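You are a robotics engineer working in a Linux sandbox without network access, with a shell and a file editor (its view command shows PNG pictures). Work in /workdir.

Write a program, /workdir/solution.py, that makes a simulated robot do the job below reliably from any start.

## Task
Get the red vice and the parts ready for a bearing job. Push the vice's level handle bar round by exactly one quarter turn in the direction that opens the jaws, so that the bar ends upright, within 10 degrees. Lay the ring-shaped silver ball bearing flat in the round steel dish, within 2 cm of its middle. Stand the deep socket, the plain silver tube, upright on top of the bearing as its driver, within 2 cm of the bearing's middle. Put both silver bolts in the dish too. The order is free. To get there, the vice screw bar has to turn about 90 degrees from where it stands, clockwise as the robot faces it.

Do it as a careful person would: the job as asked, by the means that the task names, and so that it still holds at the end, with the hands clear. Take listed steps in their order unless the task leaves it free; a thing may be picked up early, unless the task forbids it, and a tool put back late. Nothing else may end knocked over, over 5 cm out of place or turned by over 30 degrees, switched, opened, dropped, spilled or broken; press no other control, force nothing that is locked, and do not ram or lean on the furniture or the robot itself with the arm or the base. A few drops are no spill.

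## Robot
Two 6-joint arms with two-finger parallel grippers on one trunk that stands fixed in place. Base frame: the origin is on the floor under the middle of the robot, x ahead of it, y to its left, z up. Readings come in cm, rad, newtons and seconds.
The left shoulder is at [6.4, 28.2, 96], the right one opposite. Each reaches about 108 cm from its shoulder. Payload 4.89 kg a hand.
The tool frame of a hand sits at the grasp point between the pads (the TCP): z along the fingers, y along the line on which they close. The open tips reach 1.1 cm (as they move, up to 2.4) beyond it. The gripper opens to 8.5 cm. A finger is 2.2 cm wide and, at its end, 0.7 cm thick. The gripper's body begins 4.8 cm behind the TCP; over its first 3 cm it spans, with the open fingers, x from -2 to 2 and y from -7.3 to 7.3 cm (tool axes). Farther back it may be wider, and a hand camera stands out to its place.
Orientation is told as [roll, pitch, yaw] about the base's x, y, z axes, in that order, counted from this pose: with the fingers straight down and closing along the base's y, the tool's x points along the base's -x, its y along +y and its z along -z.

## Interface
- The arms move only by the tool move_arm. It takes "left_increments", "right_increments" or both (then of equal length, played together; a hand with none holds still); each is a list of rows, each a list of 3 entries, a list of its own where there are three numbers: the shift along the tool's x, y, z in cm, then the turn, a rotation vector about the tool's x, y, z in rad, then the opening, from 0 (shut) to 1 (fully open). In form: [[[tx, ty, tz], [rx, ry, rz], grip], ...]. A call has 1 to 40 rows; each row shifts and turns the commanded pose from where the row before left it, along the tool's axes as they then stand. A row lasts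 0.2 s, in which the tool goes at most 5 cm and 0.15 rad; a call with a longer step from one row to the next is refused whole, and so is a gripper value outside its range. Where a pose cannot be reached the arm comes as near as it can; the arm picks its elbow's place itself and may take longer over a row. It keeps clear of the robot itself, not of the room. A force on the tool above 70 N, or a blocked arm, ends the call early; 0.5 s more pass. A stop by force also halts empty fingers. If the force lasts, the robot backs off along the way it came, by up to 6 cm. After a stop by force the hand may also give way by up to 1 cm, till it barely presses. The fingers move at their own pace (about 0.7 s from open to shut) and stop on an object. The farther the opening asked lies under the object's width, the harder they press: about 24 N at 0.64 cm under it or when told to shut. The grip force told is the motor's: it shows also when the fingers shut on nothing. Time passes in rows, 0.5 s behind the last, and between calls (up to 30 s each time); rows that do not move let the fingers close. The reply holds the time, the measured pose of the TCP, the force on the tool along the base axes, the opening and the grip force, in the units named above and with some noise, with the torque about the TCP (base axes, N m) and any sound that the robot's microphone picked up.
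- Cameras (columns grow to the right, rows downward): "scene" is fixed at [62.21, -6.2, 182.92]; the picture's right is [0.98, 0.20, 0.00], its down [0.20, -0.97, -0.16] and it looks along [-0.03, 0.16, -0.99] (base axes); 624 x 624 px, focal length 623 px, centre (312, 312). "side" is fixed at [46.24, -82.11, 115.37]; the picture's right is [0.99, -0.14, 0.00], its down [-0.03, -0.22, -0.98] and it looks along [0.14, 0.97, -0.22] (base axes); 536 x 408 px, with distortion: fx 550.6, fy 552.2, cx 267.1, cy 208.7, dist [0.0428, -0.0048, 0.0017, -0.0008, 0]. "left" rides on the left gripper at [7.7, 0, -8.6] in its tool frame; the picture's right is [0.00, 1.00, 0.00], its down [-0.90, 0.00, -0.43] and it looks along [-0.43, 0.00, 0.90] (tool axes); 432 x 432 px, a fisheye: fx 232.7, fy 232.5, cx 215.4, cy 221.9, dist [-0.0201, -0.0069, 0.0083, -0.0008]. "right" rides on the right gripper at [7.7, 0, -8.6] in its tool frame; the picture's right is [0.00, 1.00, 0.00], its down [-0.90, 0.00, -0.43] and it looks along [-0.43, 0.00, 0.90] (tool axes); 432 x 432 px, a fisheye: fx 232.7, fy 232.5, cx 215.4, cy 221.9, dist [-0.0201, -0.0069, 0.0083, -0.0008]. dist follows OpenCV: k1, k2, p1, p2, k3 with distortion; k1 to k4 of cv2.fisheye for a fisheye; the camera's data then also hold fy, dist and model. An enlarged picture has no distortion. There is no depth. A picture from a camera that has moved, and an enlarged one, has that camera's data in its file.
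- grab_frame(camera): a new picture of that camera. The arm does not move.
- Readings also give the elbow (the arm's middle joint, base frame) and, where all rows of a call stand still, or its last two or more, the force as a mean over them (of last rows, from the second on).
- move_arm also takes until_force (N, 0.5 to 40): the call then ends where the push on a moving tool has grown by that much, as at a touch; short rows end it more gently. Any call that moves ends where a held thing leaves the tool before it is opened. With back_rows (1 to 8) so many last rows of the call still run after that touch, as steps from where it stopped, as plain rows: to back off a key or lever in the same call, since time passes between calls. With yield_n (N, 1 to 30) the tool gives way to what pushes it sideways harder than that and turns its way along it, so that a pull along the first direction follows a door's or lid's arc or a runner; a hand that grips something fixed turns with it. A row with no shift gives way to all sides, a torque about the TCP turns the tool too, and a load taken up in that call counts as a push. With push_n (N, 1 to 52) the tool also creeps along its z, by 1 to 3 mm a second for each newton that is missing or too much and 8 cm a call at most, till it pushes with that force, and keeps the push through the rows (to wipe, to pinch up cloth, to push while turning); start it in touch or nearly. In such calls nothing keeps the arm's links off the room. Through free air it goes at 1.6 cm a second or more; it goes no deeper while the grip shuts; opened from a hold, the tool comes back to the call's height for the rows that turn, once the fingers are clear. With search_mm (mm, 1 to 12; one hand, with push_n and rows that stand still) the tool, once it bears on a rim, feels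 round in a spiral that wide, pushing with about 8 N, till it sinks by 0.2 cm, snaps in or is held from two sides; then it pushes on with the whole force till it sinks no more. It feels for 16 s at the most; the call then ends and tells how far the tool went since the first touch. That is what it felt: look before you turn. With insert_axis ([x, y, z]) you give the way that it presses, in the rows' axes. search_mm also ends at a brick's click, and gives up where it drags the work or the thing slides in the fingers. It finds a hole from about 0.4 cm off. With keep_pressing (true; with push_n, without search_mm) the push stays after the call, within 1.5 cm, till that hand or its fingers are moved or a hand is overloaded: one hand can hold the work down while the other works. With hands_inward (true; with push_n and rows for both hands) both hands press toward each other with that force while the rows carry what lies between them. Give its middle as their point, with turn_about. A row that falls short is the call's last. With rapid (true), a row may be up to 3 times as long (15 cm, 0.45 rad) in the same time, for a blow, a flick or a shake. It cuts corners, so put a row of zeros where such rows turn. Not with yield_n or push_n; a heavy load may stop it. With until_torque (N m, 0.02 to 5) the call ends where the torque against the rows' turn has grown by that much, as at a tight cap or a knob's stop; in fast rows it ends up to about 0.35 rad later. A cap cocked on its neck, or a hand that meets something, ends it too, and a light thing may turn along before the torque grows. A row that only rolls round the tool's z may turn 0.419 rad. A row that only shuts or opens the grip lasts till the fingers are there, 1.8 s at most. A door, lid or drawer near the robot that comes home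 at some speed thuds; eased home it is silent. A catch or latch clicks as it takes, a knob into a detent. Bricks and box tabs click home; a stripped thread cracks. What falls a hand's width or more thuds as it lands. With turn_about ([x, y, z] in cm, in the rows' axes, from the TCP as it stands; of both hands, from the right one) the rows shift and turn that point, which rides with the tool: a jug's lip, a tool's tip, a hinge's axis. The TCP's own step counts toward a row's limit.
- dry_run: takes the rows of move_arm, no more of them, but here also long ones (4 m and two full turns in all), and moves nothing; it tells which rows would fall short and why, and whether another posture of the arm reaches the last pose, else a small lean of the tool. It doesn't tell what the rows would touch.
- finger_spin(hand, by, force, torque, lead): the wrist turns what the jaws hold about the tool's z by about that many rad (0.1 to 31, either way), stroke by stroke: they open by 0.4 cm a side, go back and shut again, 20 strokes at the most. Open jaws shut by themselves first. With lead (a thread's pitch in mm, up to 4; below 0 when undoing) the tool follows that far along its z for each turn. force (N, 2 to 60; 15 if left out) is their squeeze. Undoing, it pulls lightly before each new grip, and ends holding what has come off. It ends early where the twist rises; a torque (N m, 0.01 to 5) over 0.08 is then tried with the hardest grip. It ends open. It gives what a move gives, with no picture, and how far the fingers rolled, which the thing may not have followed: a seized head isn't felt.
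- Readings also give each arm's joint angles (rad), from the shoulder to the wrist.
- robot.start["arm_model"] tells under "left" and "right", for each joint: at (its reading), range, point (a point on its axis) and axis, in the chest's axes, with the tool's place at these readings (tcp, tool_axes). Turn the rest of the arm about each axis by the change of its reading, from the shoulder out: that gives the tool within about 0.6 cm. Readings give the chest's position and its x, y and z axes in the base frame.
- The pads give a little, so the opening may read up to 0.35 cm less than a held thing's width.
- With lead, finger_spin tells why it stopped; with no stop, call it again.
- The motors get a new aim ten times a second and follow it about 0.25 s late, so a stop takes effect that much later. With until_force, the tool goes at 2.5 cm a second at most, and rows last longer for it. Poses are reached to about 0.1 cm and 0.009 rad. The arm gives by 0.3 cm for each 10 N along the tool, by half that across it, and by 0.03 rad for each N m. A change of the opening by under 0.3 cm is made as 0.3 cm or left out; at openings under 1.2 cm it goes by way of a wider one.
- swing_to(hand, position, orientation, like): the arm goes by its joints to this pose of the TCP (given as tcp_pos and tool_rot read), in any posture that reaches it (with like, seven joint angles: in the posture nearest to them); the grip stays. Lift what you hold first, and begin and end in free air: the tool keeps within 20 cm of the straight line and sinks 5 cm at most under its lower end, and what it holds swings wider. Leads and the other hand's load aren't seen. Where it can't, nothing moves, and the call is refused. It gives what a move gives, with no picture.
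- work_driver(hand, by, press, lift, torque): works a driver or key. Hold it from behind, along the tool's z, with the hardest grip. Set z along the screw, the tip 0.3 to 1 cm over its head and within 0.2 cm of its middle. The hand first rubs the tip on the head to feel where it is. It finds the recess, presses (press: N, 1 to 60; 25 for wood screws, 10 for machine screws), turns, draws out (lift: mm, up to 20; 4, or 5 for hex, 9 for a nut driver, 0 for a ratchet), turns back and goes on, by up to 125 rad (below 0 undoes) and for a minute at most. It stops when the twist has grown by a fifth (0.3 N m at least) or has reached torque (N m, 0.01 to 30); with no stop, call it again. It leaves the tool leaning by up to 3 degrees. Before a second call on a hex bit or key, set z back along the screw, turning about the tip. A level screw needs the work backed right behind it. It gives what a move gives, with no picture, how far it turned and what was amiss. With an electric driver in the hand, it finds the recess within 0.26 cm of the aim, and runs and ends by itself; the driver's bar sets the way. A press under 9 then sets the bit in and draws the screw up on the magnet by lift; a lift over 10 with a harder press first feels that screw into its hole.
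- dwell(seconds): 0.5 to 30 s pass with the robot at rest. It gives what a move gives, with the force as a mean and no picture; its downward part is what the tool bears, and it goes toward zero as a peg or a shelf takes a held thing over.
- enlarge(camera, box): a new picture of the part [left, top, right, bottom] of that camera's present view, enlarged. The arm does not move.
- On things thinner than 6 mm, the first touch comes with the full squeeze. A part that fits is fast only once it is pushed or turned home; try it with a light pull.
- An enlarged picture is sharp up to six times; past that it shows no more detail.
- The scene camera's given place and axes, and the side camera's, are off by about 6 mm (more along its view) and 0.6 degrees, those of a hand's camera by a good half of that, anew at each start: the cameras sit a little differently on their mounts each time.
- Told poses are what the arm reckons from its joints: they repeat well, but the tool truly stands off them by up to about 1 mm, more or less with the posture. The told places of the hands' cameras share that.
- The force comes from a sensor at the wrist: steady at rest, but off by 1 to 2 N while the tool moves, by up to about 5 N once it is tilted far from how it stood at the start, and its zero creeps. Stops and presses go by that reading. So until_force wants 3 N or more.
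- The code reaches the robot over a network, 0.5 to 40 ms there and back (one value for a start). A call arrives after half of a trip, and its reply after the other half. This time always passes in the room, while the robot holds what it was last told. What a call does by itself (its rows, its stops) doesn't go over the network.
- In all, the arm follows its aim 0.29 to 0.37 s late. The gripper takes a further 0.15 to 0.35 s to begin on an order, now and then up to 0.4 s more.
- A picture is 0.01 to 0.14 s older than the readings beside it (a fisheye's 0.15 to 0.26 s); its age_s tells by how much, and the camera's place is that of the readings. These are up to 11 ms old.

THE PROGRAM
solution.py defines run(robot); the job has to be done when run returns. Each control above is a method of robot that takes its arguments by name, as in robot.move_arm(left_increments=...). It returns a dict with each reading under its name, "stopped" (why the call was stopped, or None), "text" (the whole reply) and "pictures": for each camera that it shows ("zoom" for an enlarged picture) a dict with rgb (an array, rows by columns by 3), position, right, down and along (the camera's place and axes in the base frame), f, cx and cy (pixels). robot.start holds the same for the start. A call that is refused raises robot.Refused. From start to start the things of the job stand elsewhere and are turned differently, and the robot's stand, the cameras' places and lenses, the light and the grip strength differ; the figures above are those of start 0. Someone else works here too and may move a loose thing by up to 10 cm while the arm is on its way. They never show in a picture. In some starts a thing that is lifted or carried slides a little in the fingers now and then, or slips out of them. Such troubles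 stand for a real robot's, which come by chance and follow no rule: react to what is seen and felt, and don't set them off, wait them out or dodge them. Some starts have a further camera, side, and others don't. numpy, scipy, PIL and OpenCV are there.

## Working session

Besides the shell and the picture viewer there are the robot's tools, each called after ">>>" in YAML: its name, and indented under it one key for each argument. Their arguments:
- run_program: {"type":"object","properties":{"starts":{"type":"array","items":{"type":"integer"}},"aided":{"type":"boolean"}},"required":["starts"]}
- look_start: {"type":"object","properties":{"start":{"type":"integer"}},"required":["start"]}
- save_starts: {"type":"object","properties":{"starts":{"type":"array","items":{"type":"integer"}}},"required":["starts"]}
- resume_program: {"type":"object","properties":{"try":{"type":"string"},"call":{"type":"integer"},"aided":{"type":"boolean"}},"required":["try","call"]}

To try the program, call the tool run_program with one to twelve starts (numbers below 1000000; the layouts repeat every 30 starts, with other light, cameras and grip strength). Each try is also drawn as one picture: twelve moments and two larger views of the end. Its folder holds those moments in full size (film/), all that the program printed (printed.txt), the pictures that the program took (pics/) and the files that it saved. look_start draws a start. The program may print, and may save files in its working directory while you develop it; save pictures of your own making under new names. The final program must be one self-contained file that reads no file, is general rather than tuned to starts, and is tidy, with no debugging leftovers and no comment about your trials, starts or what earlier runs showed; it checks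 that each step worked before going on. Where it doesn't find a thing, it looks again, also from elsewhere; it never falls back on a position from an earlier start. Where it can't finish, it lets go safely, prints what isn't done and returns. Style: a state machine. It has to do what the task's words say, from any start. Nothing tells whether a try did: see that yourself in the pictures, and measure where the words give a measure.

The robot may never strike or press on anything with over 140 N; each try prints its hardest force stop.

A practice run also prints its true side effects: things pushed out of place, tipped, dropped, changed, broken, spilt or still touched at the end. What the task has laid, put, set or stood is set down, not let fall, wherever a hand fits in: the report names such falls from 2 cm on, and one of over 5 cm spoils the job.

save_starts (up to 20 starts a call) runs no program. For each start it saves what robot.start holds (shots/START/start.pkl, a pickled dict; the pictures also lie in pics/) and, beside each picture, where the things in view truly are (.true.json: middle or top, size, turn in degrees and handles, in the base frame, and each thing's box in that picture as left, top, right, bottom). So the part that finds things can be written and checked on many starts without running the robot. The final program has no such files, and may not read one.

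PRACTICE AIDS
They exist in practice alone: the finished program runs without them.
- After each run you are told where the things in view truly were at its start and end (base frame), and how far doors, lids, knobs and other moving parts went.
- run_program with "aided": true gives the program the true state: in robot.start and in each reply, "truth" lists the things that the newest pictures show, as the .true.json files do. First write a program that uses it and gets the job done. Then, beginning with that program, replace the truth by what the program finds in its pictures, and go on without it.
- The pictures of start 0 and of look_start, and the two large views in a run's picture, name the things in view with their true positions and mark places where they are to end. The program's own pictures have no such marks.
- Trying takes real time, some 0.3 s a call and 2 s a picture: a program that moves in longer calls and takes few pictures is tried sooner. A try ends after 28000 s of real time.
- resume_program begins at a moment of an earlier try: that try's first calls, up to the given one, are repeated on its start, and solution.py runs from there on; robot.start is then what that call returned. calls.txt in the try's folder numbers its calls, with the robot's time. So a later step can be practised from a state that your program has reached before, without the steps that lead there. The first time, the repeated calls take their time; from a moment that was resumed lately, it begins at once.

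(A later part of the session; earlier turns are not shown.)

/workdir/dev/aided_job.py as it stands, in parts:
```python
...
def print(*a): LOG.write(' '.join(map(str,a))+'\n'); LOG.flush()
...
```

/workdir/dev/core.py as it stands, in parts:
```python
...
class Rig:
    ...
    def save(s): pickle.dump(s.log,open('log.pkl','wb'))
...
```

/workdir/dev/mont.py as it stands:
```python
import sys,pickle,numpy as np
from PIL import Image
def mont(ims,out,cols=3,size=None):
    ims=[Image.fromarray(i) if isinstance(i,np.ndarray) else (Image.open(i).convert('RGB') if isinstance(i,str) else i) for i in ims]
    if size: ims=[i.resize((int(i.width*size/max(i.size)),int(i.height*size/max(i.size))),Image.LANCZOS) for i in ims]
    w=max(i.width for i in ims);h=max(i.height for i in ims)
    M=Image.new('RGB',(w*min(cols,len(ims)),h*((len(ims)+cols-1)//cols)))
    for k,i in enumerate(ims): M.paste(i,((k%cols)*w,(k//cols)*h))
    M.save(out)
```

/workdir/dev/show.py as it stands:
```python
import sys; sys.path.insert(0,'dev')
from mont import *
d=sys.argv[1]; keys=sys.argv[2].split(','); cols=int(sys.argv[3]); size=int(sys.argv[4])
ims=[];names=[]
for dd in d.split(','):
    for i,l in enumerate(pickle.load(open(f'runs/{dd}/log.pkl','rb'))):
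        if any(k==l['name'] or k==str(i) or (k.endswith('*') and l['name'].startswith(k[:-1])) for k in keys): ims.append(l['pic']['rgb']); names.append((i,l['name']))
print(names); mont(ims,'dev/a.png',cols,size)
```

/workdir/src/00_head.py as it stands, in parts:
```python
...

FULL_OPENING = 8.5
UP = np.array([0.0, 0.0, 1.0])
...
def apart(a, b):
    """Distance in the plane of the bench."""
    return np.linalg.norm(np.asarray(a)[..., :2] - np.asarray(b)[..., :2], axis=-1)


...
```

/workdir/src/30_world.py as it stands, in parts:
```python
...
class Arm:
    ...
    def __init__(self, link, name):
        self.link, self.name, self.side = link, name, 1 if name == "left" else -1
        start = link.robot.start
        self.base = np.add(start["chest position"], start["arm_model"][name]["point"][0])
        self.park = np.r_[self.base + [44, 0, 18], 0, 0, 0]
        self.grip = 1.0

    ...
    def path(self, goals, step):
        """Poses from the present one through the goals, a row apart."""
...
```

```bash
cd /workdir && cat > dev/t5.py <<'EOF'
import sys,re,ast,numpy as np,glob
for d in sorted(glob.glob('runs/%s_*'%sys.argv[1])):
    out=[]
    for ln in open(d+'/log.txt'):
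        w=ln.split()
        if w[0]=='move': kind=w[1]; pk={'bolt':'bolt','bearing':'ng race','socket':' socket'}[kind]
        if w[0]=='expect': ex=np.array(ast.literal_eval(ln[ln.index('['):]))
        if w[0]=='inhand':
            T=[t for t in ast.literal_eval(ln[ln.index('['):]) if t[0]==pk]
            if T:
                t=min(T,key=lambda t:np.linalg.norm(ex-t[1])); out.append('%s %s t%d'%(kind[:3],np.round(t[1]-ex,1).tolist(),t[3]))
        if len(w)>1 and w[1]=='shut': out.append('w'+w[w.index('w')+1])
    print(d[-6:],' '.join(out))
EOF
python3 dev/t5.py 008
```

```text
start0 w0.97 w0.97 bol [0.0, -0.1, -0.1] t10 w0.97 bol [0.1, -0.1, 0.0] t12 w3.95 bea [-0.0, -0.0, -0.1] t0 w2.49 soc [-0.0, -0.0, 0.1] t0
start1 w0.96 bol [0.0, 0.0, -0.1] t8 w0.96 bol [0.1, 0.1, -0.0] t5 w4.0 bea [0.0, -0.1, 0.0] t0 w2.48 soc [-0.0, 0.0, -0.0] t0
start2 w0.0 w0.85 w0.97 bol [-0.0, 0.1, -0.1] t7 w0.97 w0.97 bol [0.1, -0.2, -0.0] t3 w0.99 bol [0.1, 0.0, 0.2] t35 w3.91 bea [-0.1, 0.0, -0.2] t0 w2.48 soc [0.1, -0.0, -0.0] t0
start3 w0.0 w0.97 bol [-0.1, 0.0, -0.0] t1 w0.97 bol [0.0, -0.1, -0.0] t11 w1.01 bol [0.1, -0.0, 0.1] t23 w4.02 bea [-0.0, -0.0, -0.1] t0 w4.02 w4.02 bea [0.0, -0.2, 0.0] t0 w2.5 soc [0.0, -0.1, -0.1] t0
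start4 w0.96 bol [0.1, -0.1, -0.1] t9 w0.0 w0.96 bol [0.1, 0.0, 0.1] t10 w3.96 bea [0.0, -0.0, -0.1] t1 w2.33 soc [-0.0, 0.0, -0.1] t0
start5 w0.96 bol [0.1, -0.0, 0.0] t12 w0.99 bol [-0.0, -0.0, 0.1] t0 w3.9 bea [-0.0, 0.0, -0.0] t0 w2.3 soc [-0.1, -0.1, 0.0] t0
start6 w0.96 bol [-0.0, 0.1, -0.0] t2 w0.0 w0.96 bol [0.0, -0.0, 0.0] t13 w0.96 bol [0.1, 0.0, -0.1] t10 w4.0 bea [-0.0, 0.0, -0.1] t0 w2.4 soc [0.0, -0.0, 0.0] t0
start7 w1.01 bol [0.0, 0.0, 0.0] t17 w0.95 bol [0.0, -0.0, 0.0] t5 w4.0 bea [-0.1, 0.1, 0.0] t0 w2.32 soc [0.1, -0.0, 0.1] t1
start8 w0.97 bol [0.0, 0.1, 0.0] t12 w0.97 bol [0.0, -0.0, -0.1] t24 w3.92 w3.92 bea [0.1, 0.0, -0.1] t0 w2.32 soc [0.0, -0.1, -0.1] t0
start9 w0.95 bol [-0.0, -0.1, -0.1] t13 w0.95 bol [-0.0, 0.0, 0.1] t10 w3.95 bea [0.0, -0.2, -0.0] t0 w2.47 soc [0.0, 0.0, 0.2] t1
```

```bash
cd /workdir && python3 dev/show.py 008_start2 'bar*,hover_b*,low_be*,low_s*,hover_s*,held_be*,held_s*,down_be*,down_s*' 6 320
```

```text
[(13, 'bar0'), (14, 'bar1'), (17, 'hover_bolt'), (22, 'hover_bolt'), (27, 'hover_bolt'), (36, 'hover_bolt'), (41, 'hover_bolt'), (47, 'hover_bolt'), (56, 'hover_bearing'), (57, 'low_bearing'), (58, 'held_bearing'), (61, 'down_bearing'), (65, 'hover_socket'), (66, 'low_socket'), (67, 'held_socket'), (70, 'down_socket')]
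```

View /workdir/dev/a.png

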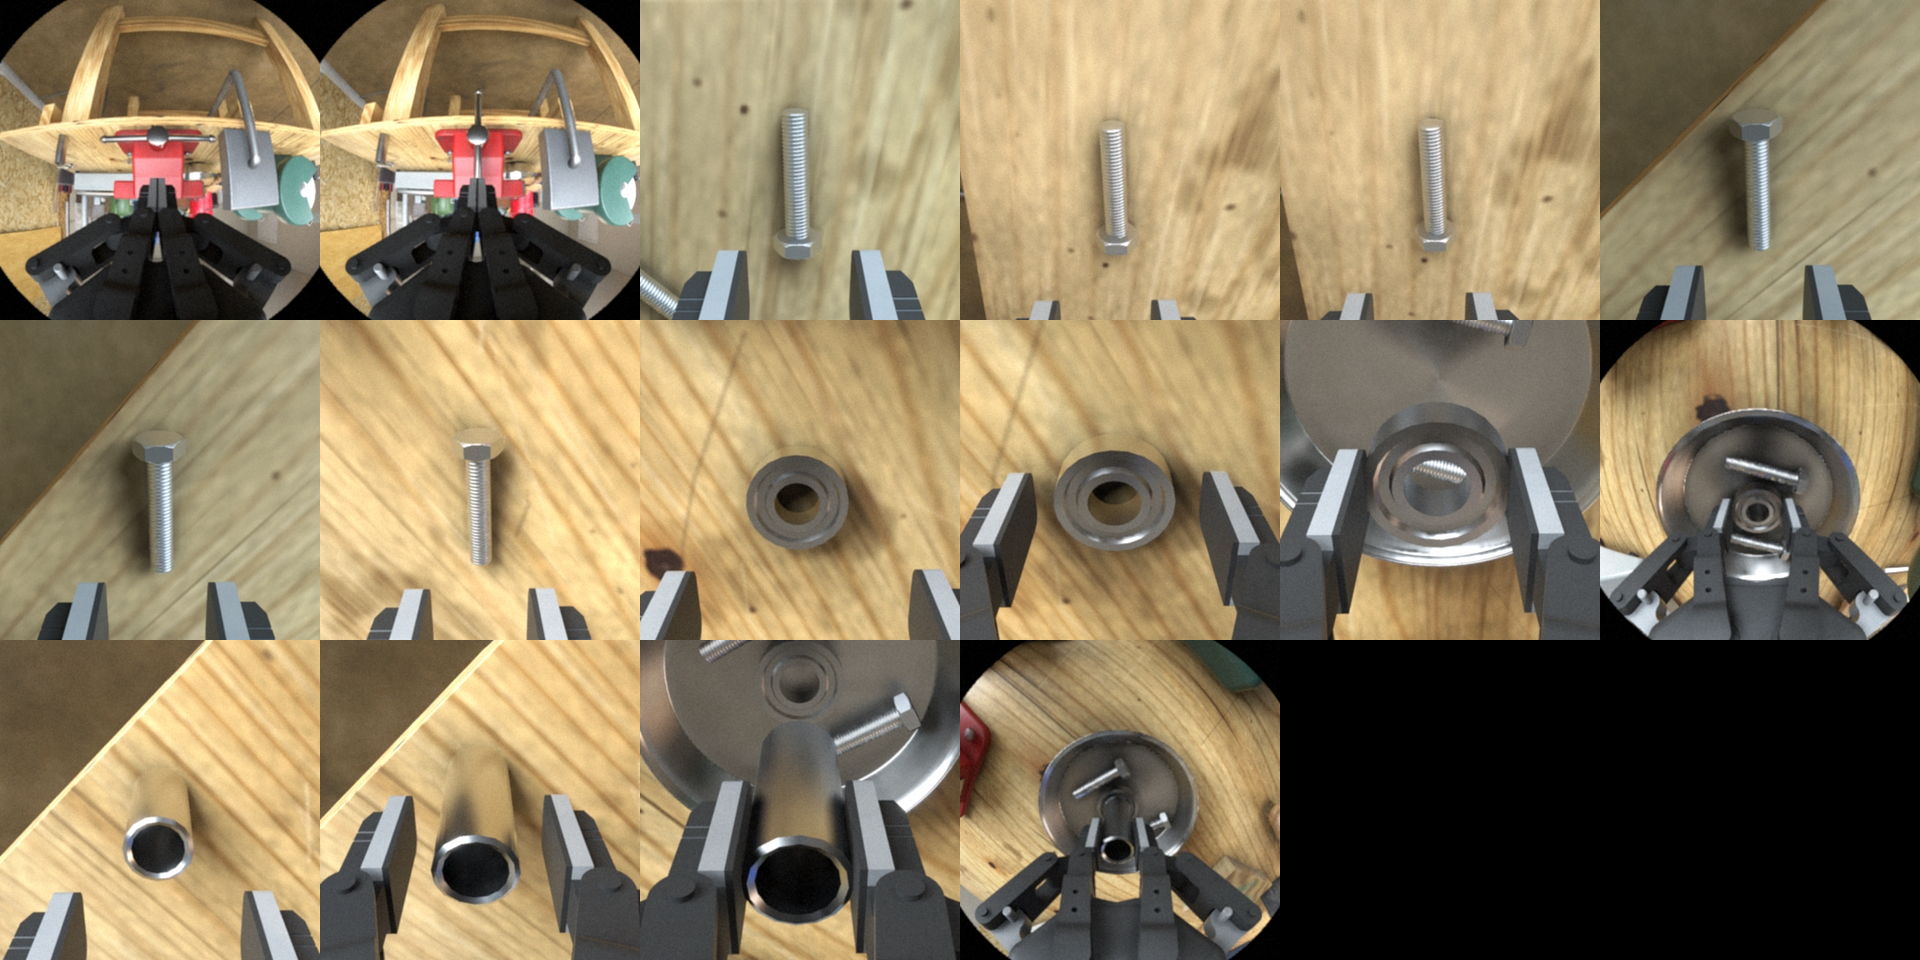

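```bash
cd /workdir && cat > src/10_camera.py <<'EOF'


# ---------------------------------------------------------------------------------------------
# Cameras

class View:
    """A picture and its camera. The fix (shift, rotation vector) corrects the camera's told place."""

    def __init__(self, picture, fix=np.zeros(6)):
        self.picture, self.rgb = picture, picture["rgb"]
        told = np.array([picture["right"], picture["down"], picture["along"]], float)
        self.position = picture["position"] + fix[:3] @ told
        self.axes = Rotation.from_rotvec(fix[3:]).as_matrix().T @ told

    def pixels(self, points):
        """Column and row of each point; far outside the picture if it is not in front of the camera."""
        picture = self.picture
        x, y, z = np.moveaxis((points - self.position) @ self.axes.T, -1, 0)
        off_axis = np.arctan2(np.hypot(x, y), z)
        if picture.get("model") == "fisheye":
            scale = off_axis * np.polyval([*picture["dist"][::-1], 1], off_axis ** 2) / (np.hypot(x, y) + 1e-9)
        else:
            scale = 1 / np.maximum(z, 1e-3)
        pixels = np.stack([picture["f"] * scale * x + picture["cx"],
                           picture.get("fy", picture["f"]) * scale * y + picture["cy"]], -1) - 0.5
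        return np.where(off_axis[..., None] < WIDEST_ANGLE, pixels, -1e4)

    def shows(self, points):
        pixels = self.pixels(points)
        return ((pixels > 1) & (pixels < np.array(self.rgb.shape[1::-1]) - 2)).all(-1)

    def sharpness(self, point):
        """Pixels to a cm at this point."""
        return self.picture["f"] / np.linalg.norm(point - self.position)

    def on_plane(self, points, height):
        """Where the rays through the points meet a level plane."""
        rays = points - self.position
        return self.position + rays * ((height - self.position[2]) / rays[..., 2])[..., None]

    def colours(self, points, scale):
        """The picture at a grid of points, smoothed to suit that many points to a cm."""
        blur = 0.4 * self.sharpness(points.mean((0, 1))) / scale
        image = self.rgb.astype(np.float32)
        if blur > 0.5:
            image = cv2.GaussianBlur(image, (0, 0), blur)
        return cv2.remap(image, self.pixels(points).astype(np.float32), None, cv2.INTER_LINEAR,
                         borderMode=cv2.BORDER_REPLICATE)


def level_grid(centre, half, scale):
    """A level grid of points round the centre; its columns go along x and its rows along y."""
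    half_x, half_y = np.ceil(np.broadcast_to(half, 2) * scale)
    x, y = np.meshgrid(np.arange(-half_x, half_x + 1), np.arange(-half_y, half_y + 1))
    return centre + np.stack([x, y, 0 * x], -1) / scale


def grain_features(view, centre, half):
    """Marks in the bench's grain: their places, their rays in the camera's axes and their descriptors."""
    scale = 8
    grid = level_grid(centre, half, scale)
    grey = np.log(view.colours(grid, 2 * scale).sum(2) + 10)
    grain = cv2.GaussianBlur(grey, (0, 0), 1) - cv2.GaussianBlur(grey, (0, 0), 12)
    grain = np.clip(128 + 500 * grain, 0, 255).astype(np.uint8)
    sift = cv2.SIFT_create(contrastThreshold=0.02)
    found = sift.detect(grain, cv2.erode(view.shows(grid).astype(np.uint8), np.ones((9, 9))))
    marks, descriptors = sift.compute(grain, [cv2.KeyPoint(*mark.pt, mark.size, 0, mark.response, mark.octave)
                                              for mark in {mark.pt: mark for mark in found}.values()])
    places = grid[0, 0] + np.array([[*mark.pt, 0.25] for mark in marks]).reshape(-1, 3) / scale - 0.25 / scale
    return places, (places - view.position) @ view.axes.T, descriptors


class Calibration:
    """The cameras' fixes and the bench's height that make pictures from many places agree on its grain."""
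    CAMERAS = ("left", "right", "scene")
    SPREAD = np.repeat([0.3, 0.005, 0.3, 0.005, 0.6, 0.01], 3)  # of the fixes

    def __init__(self, shots, centre, half):
        self.shots, self.pairs = shots, []
        self.values = np.r_[np.zeros(18), centre[2]]
        features = [grain_features(View(picture), centre, half) for _, picture in shots]
        for i, j in zip(*np.triu_indices(len(shots), 1)):
            (places, rays, marks), (other_places, other_rays, other_marks) = features[i], features[j]
            if shots[i][0] == shots[j][0] == "scene" or min(len(places), len(other_places)) < 5:
                continue
            matches = [(a.queryIdx, a.trainIdx) for a, b in cv2.BFMatcher().knnMatch(marks, other_marks, 2)
                       if a.distance < 0.7 * b.distance and apart(places[a.queryIdx], other_places[a.trainIdx]) < 6]
            if matches:
                first, second = np.transpose(matches)
                self.pairs.append((i, j, rays[first], other_rays[second]))

    @property
    def height(self):
        return self.values[18]

    def fix(self, camera):
        return self.values[6 * self.CAMERAS.index(camera):][:6]

    def places(self, values):
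        """Where each mark lies according to the first and to the second picture that shows it."""
        views = [View(picture, values[6 * self.CAMERAS.index(camera):][:6]) for camera, picture in self.shots]
        return np.concatenate([[views[k].on_plane(views[k].position + rays @ views[k].axes, values[18])[:, :2]
                                for k, rays in ((i, first), (j, second))] for i, j, first, second in self.pairs], 1)

    def solve(self, height=None):
        """Fit the fixes, and the height unless it is given. Returns the marks on which the pictures agree."""
        def residuals(values, weights):
            gaps = np.subtract(*self.places(values)) * weights[:, None]
            return np.r_[gaps.ravel() / 0.2, values[:18] / self.SPREAD, 0 if height is None else 500 * (values[18] - height)]

        for tolerance in (2, 1, 0.5, 0.25, 0.12, 0.08, 0.08):
            weights = 1 / (1 + (apart(*self.places(self.values)) / tolerance) ** 2)
            self.values = least_squares(residuals, self.values, args=[weights], x_scale=np.r_[self.SPREAD, 1], max_nfev=2).x
        first, second = self.places(self.values)
        return first[apart(first, second) < 0.15]
EOF
sed -i 's/^FULL_OPENING = 8.5/FULL_OPENING = 8.5\nWIDEST_ANGLE = 1.05  # off its axis that a camera is used/' src/00_head.py
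cat > dev/lib.py <<'EOF'
import sys,glob,pickle,time,json,os
sys.path.insert(0,'dev')
from mont import mont
def load(*mods):
    g={}
    for m in mods:
        f=glob.glob(f'src/{m}_*.py')[0]; exec(compile(open(f).read(),f,'exec'),g)
    return g
EOF
cat > dev/mkfix.py <<'EOF'
from lib import *
globals().update(load('00','10'))
for d in sys.argv[1:]:
    if not os.path.exists(d+'/log.pkl'): continue
    L=pickle.load(open(d+'/log.pkl','rb')); t=time.time()
    shots=[('scene' if 'tile' in l['name'] else l['name'][4:-1],l['pic']) for l in L if l['name'][:4] in('tile','cal_')]
    c=Calibration(shots,np.array([85,2,80.]),(30,42)); m=c.solve(); z=c.height; m=c.solve(80.0)
    print(d,'z %.2f'%z,len(m),m.min(0).round(),m.max(0).round(),'t %.1f'%(time.time()-t),flush=True)
    pickle.dump({k:c.fix(k) for k in c.CAMERAS}|{'marks':m},open(d+'/fix.pkl','wb'))
EOF
(python3 dev/mkfix.py runs/00[456]_* > /tmp/a.txt &) ; python3 dev/mkfix.py runs/008_*; sleep 15; cat /tmp/a.txt
```

```text
runs/008_start0 z 79.76 3539 [ 60. -29.] [110.  41.] t 11.0
runs/008_start1 z 80.19 5923 [ 60. -33.] [113.  40.] t 13.5
runs/008_start2 z 80.13 3156 [ 60. -28.] [114.  42.] t 11.0
runs/008_start3 z 79.94 7531 [ 60. -33.] [114.  42.] t 11.7
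runs/008_start4 z 79.73 4947 [ 60. -34.] [115.  40.] t 11.8
runs/008_start5 z 80.04 2520 [ 61. -28.] [114.  43.] t 11.5
runs/008_start6 z 80.20 7884 [ 58. -29.] [113.  43.] t 13.9
runs/008_start7 z 80.33 4914 [ 60. -29.] [113.  43.] t 12.0
runs/008_start8 z 80.53 7931 [ 61. -28.] [113.  41.] t 12.8
runs/008_start9 z 80.46 3902 [ 60. -33.] [113.  37.] t 12.4
runs/004_start2 z 80.08 3130 [ 60. -28.] [109.  43.] t 9.2
runs/004_start5 z 80.10 2435 [ 61. -28.] [114.  43.] t 11.7
runs/005_start10 z 80.26 3627 [ 61. -32.] [111.  43.] t 12.7
runs/005_start11 z 79.79 5492 [ 60. -29.] [111.  43.] t 16.9
runs/005_start15 z 80.50 3321 [ 61. -33.] [111.  38.] t 11.9
runs/005_start18 z 80.37 3732 [ 61. -28.] [112.  41.] t 11.6
runs/005_start19 z 79.94 4761 [ 60. -24.] [109.  43.] t 12.1
runs/005_start44 z 79.73 4839 [ 60. -35.] [113.  41.] t 13.9
runs/005_start6 z 80.28 7391 [ 60. -29.] [113.  43.] t 12.9
runs/005_start7 z 80.40 4659 [ 59. -28.] [113.  43.] t 10.1
runs/006_start0 z 79.83 3532 [ 58. -31.] [110.  42.] t 7.3
```

```bash
cd /workdir && cat >> dev/lib.py <<'EOF'
import numpy as np
KIND={'bolt':'bolt','deep socket':'socket','ball bearing race':'bearing','steel parts dish':'dish'}
def logs(pat,g):
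    for d in sorted(sum([glob.glob('runs/'+p) for p in pat.split(',')],[])):
        if not os.path.exists(d+'/fix.pkl'): continue
        fix=pickle.load(open(d+'/fix.pkl','rb')); L=pickle.load(open(d+'/log.pkl','rb'))
        for i,l in enumerate(L):
            p=np.array(l['pic']['position']); r=l['read']
            cam='scene' if p[2]>150 else min(('left','right'),key=lambda h:np.linalg.norm(p-r[h+'_tcp_pos']))
            if cam!='scene' and np.linalg.norm(p-r[cam+'_tcp_pos'])>13: cam='side'
            l['cam']=cam; l['i']=i; l['run']=d[5:]
            if cam!='side': l['view']=g['View'](l['pic'],fix[cam])
            l['things']=[dict(t,kind=KIND[t['name']]) for t in l['truth'] or [] if t['name'] in KIND]
        yield d[5:],[l for l in L if 'view' in l],fix
EOF
cat > dev/t6.py <<'EOF'
from lib import *
g=load('00','10'); globals().update(g)
ims=[];ims2=[]
for run,L,fix in logs('008*,005*',g):
    for l in L:
        if l['name'].startswith('tile'):
            for t in l['things']:
                c=np.array(t['centre'],float)
                if t['kind']=='socket': c[2]+=3
                if t['kind'] in('bolt','socket') and l['view'].shows(level_grid(c,3,1)).all() and not t.get('seen'):
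                    ims.append((t['kind'],run,l['view'].colours(level_grid(c,4,18),18)[::-1].astype(np.uint8)))
    s=[l for l in L if l['name']=='scene_dish']
    if s:
        for l in s[-2:]:
            c=np.array([t for t in l['things'] if t['kind']=='dish'][0]['centre'])
            ims2.append(l['view'].colours(level_grid(c,8.5,18),18)[::-1].astype(np.uint8))
d={}
for k,r,i in ims: d.setdefault((k,r),[]).append(i)
mont([i for (k,r),v in sorted(d.items()) for i in v[:2 if k=='bolt' else 1]],'dev/a.png',12)
mont(ims2[:18],'dev/b.png',6)
EOF
python3 dev/t6.py
```

```text
Traceback (most recent call last):
  File "/workdir/dev/t6.py", line 4, in <module>
    for run,L,fix in logs('008*,005*',g):
                     ~~~~^^^^^^^^^^^^^^^
  File "/workdir/dev/lib.py", line 17, in logs
    cam='scene' if p[2]>150 else min(('left','right'),key=lambda h:np.linalg.norm(p-r[h+'_tcp_pos']))
                                 ~~~^^^^^^^^^^^^^^^^^^^^^^^^^^^^^^^^^^^^^^^^^^^^^^^^^^^^^^^^^^^^^^^^^
  File "/workdir/dev/lib.py", line 17, in <lambda>
    cam='scene' if p[2]>150 else min(('left','right'),key=lambda h:np.linalg.norm(p-r[h+'_tcp_pos']))
                                                                                    ~^^^^^^^^^^^^^^
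TypeError: 'NoneType' object is not subscriptable
```

View /workdir/dev/a.png

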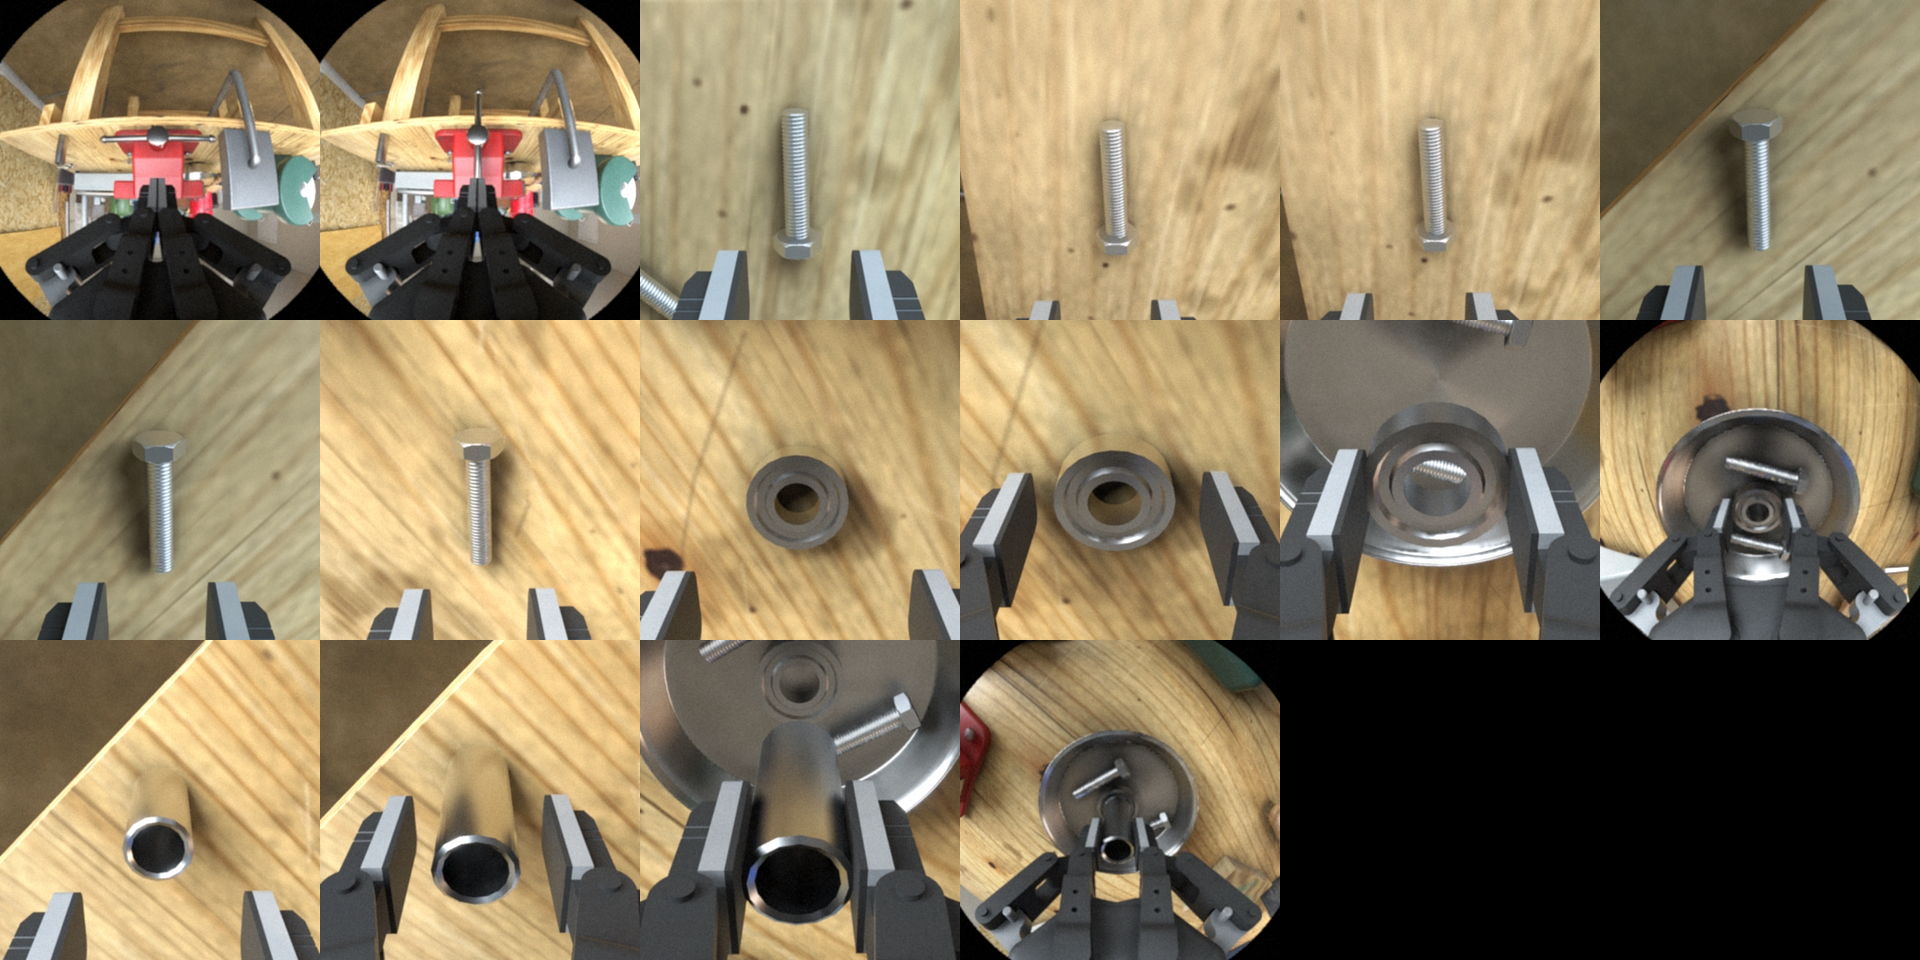

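View /workdir/dev/b.png

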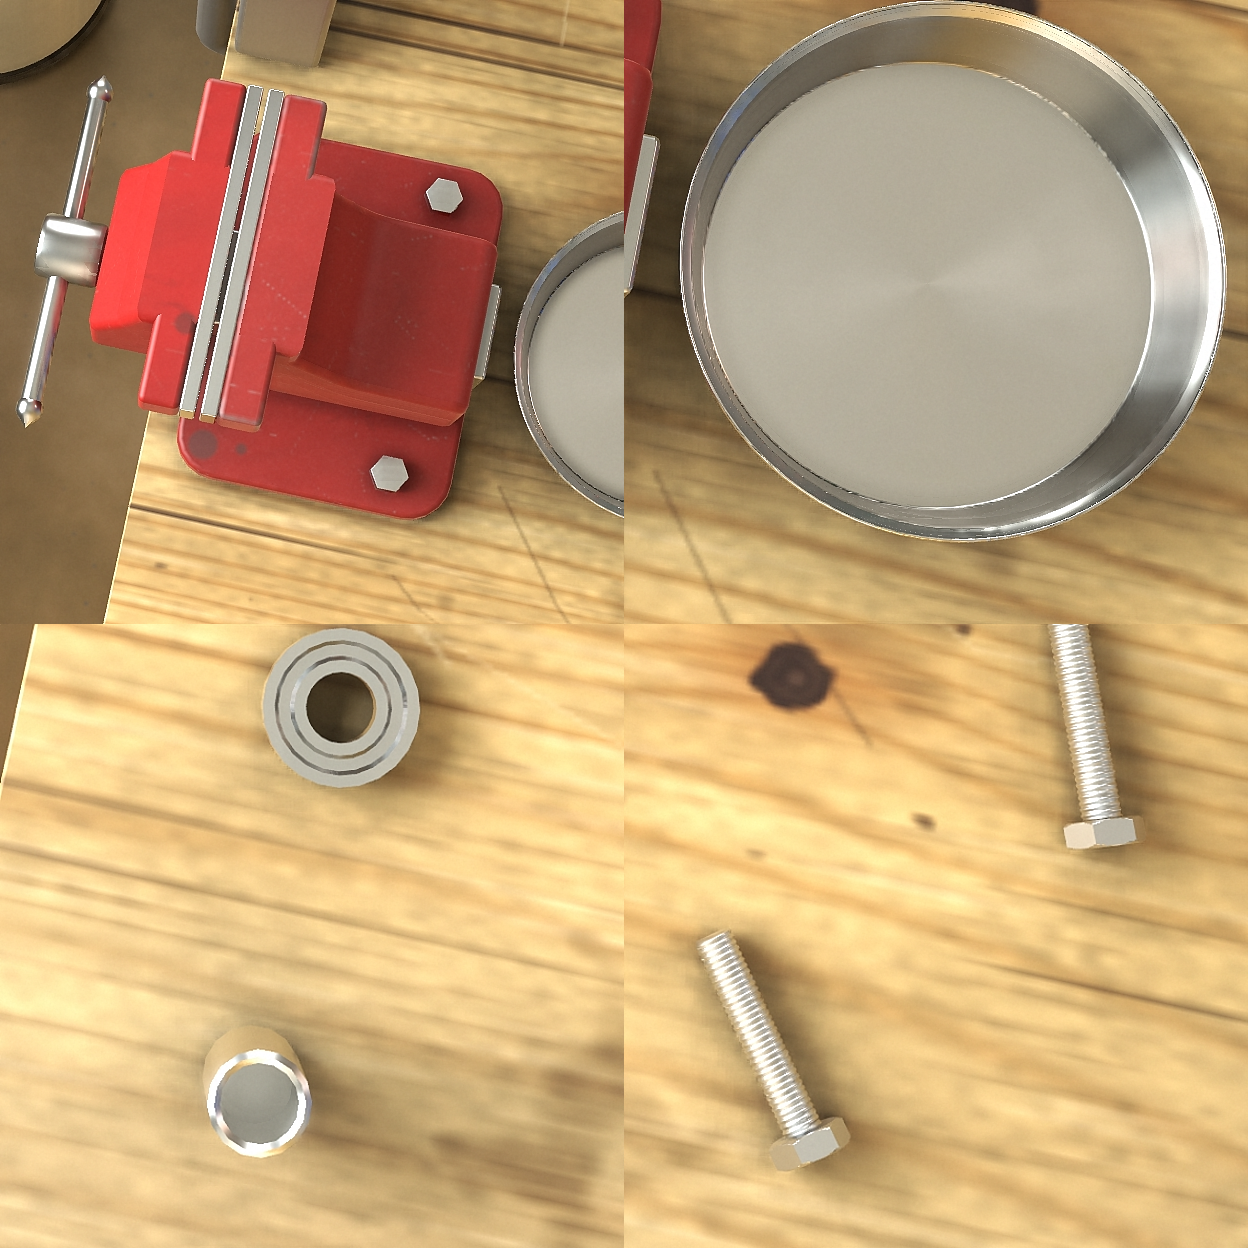

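```bash
cd /workdir && python3 - <<'EOF'
p='dev/lib.py'; s=open(p).read()
s=s.replace("            cam='scene' if p[2]>150","            if r is None: continue\n            cam='scene' if p[2]>150")
open(p,'w').write(s)
EOF
python3 dev/t6.py && python3 -c "
from PIL import Image
a=Image.open('dev/a.png');b=Image.open('dev/b.png');print(a.size,b.size)
M=Image.new('RGB',(max(a.width,b.width),a.height+b.height));M.paste(a,(0,0));M.paste(b,(0,a.height));M.save('dev/c.png')"
```

```text
(1740, 725) (1842, 921)
```

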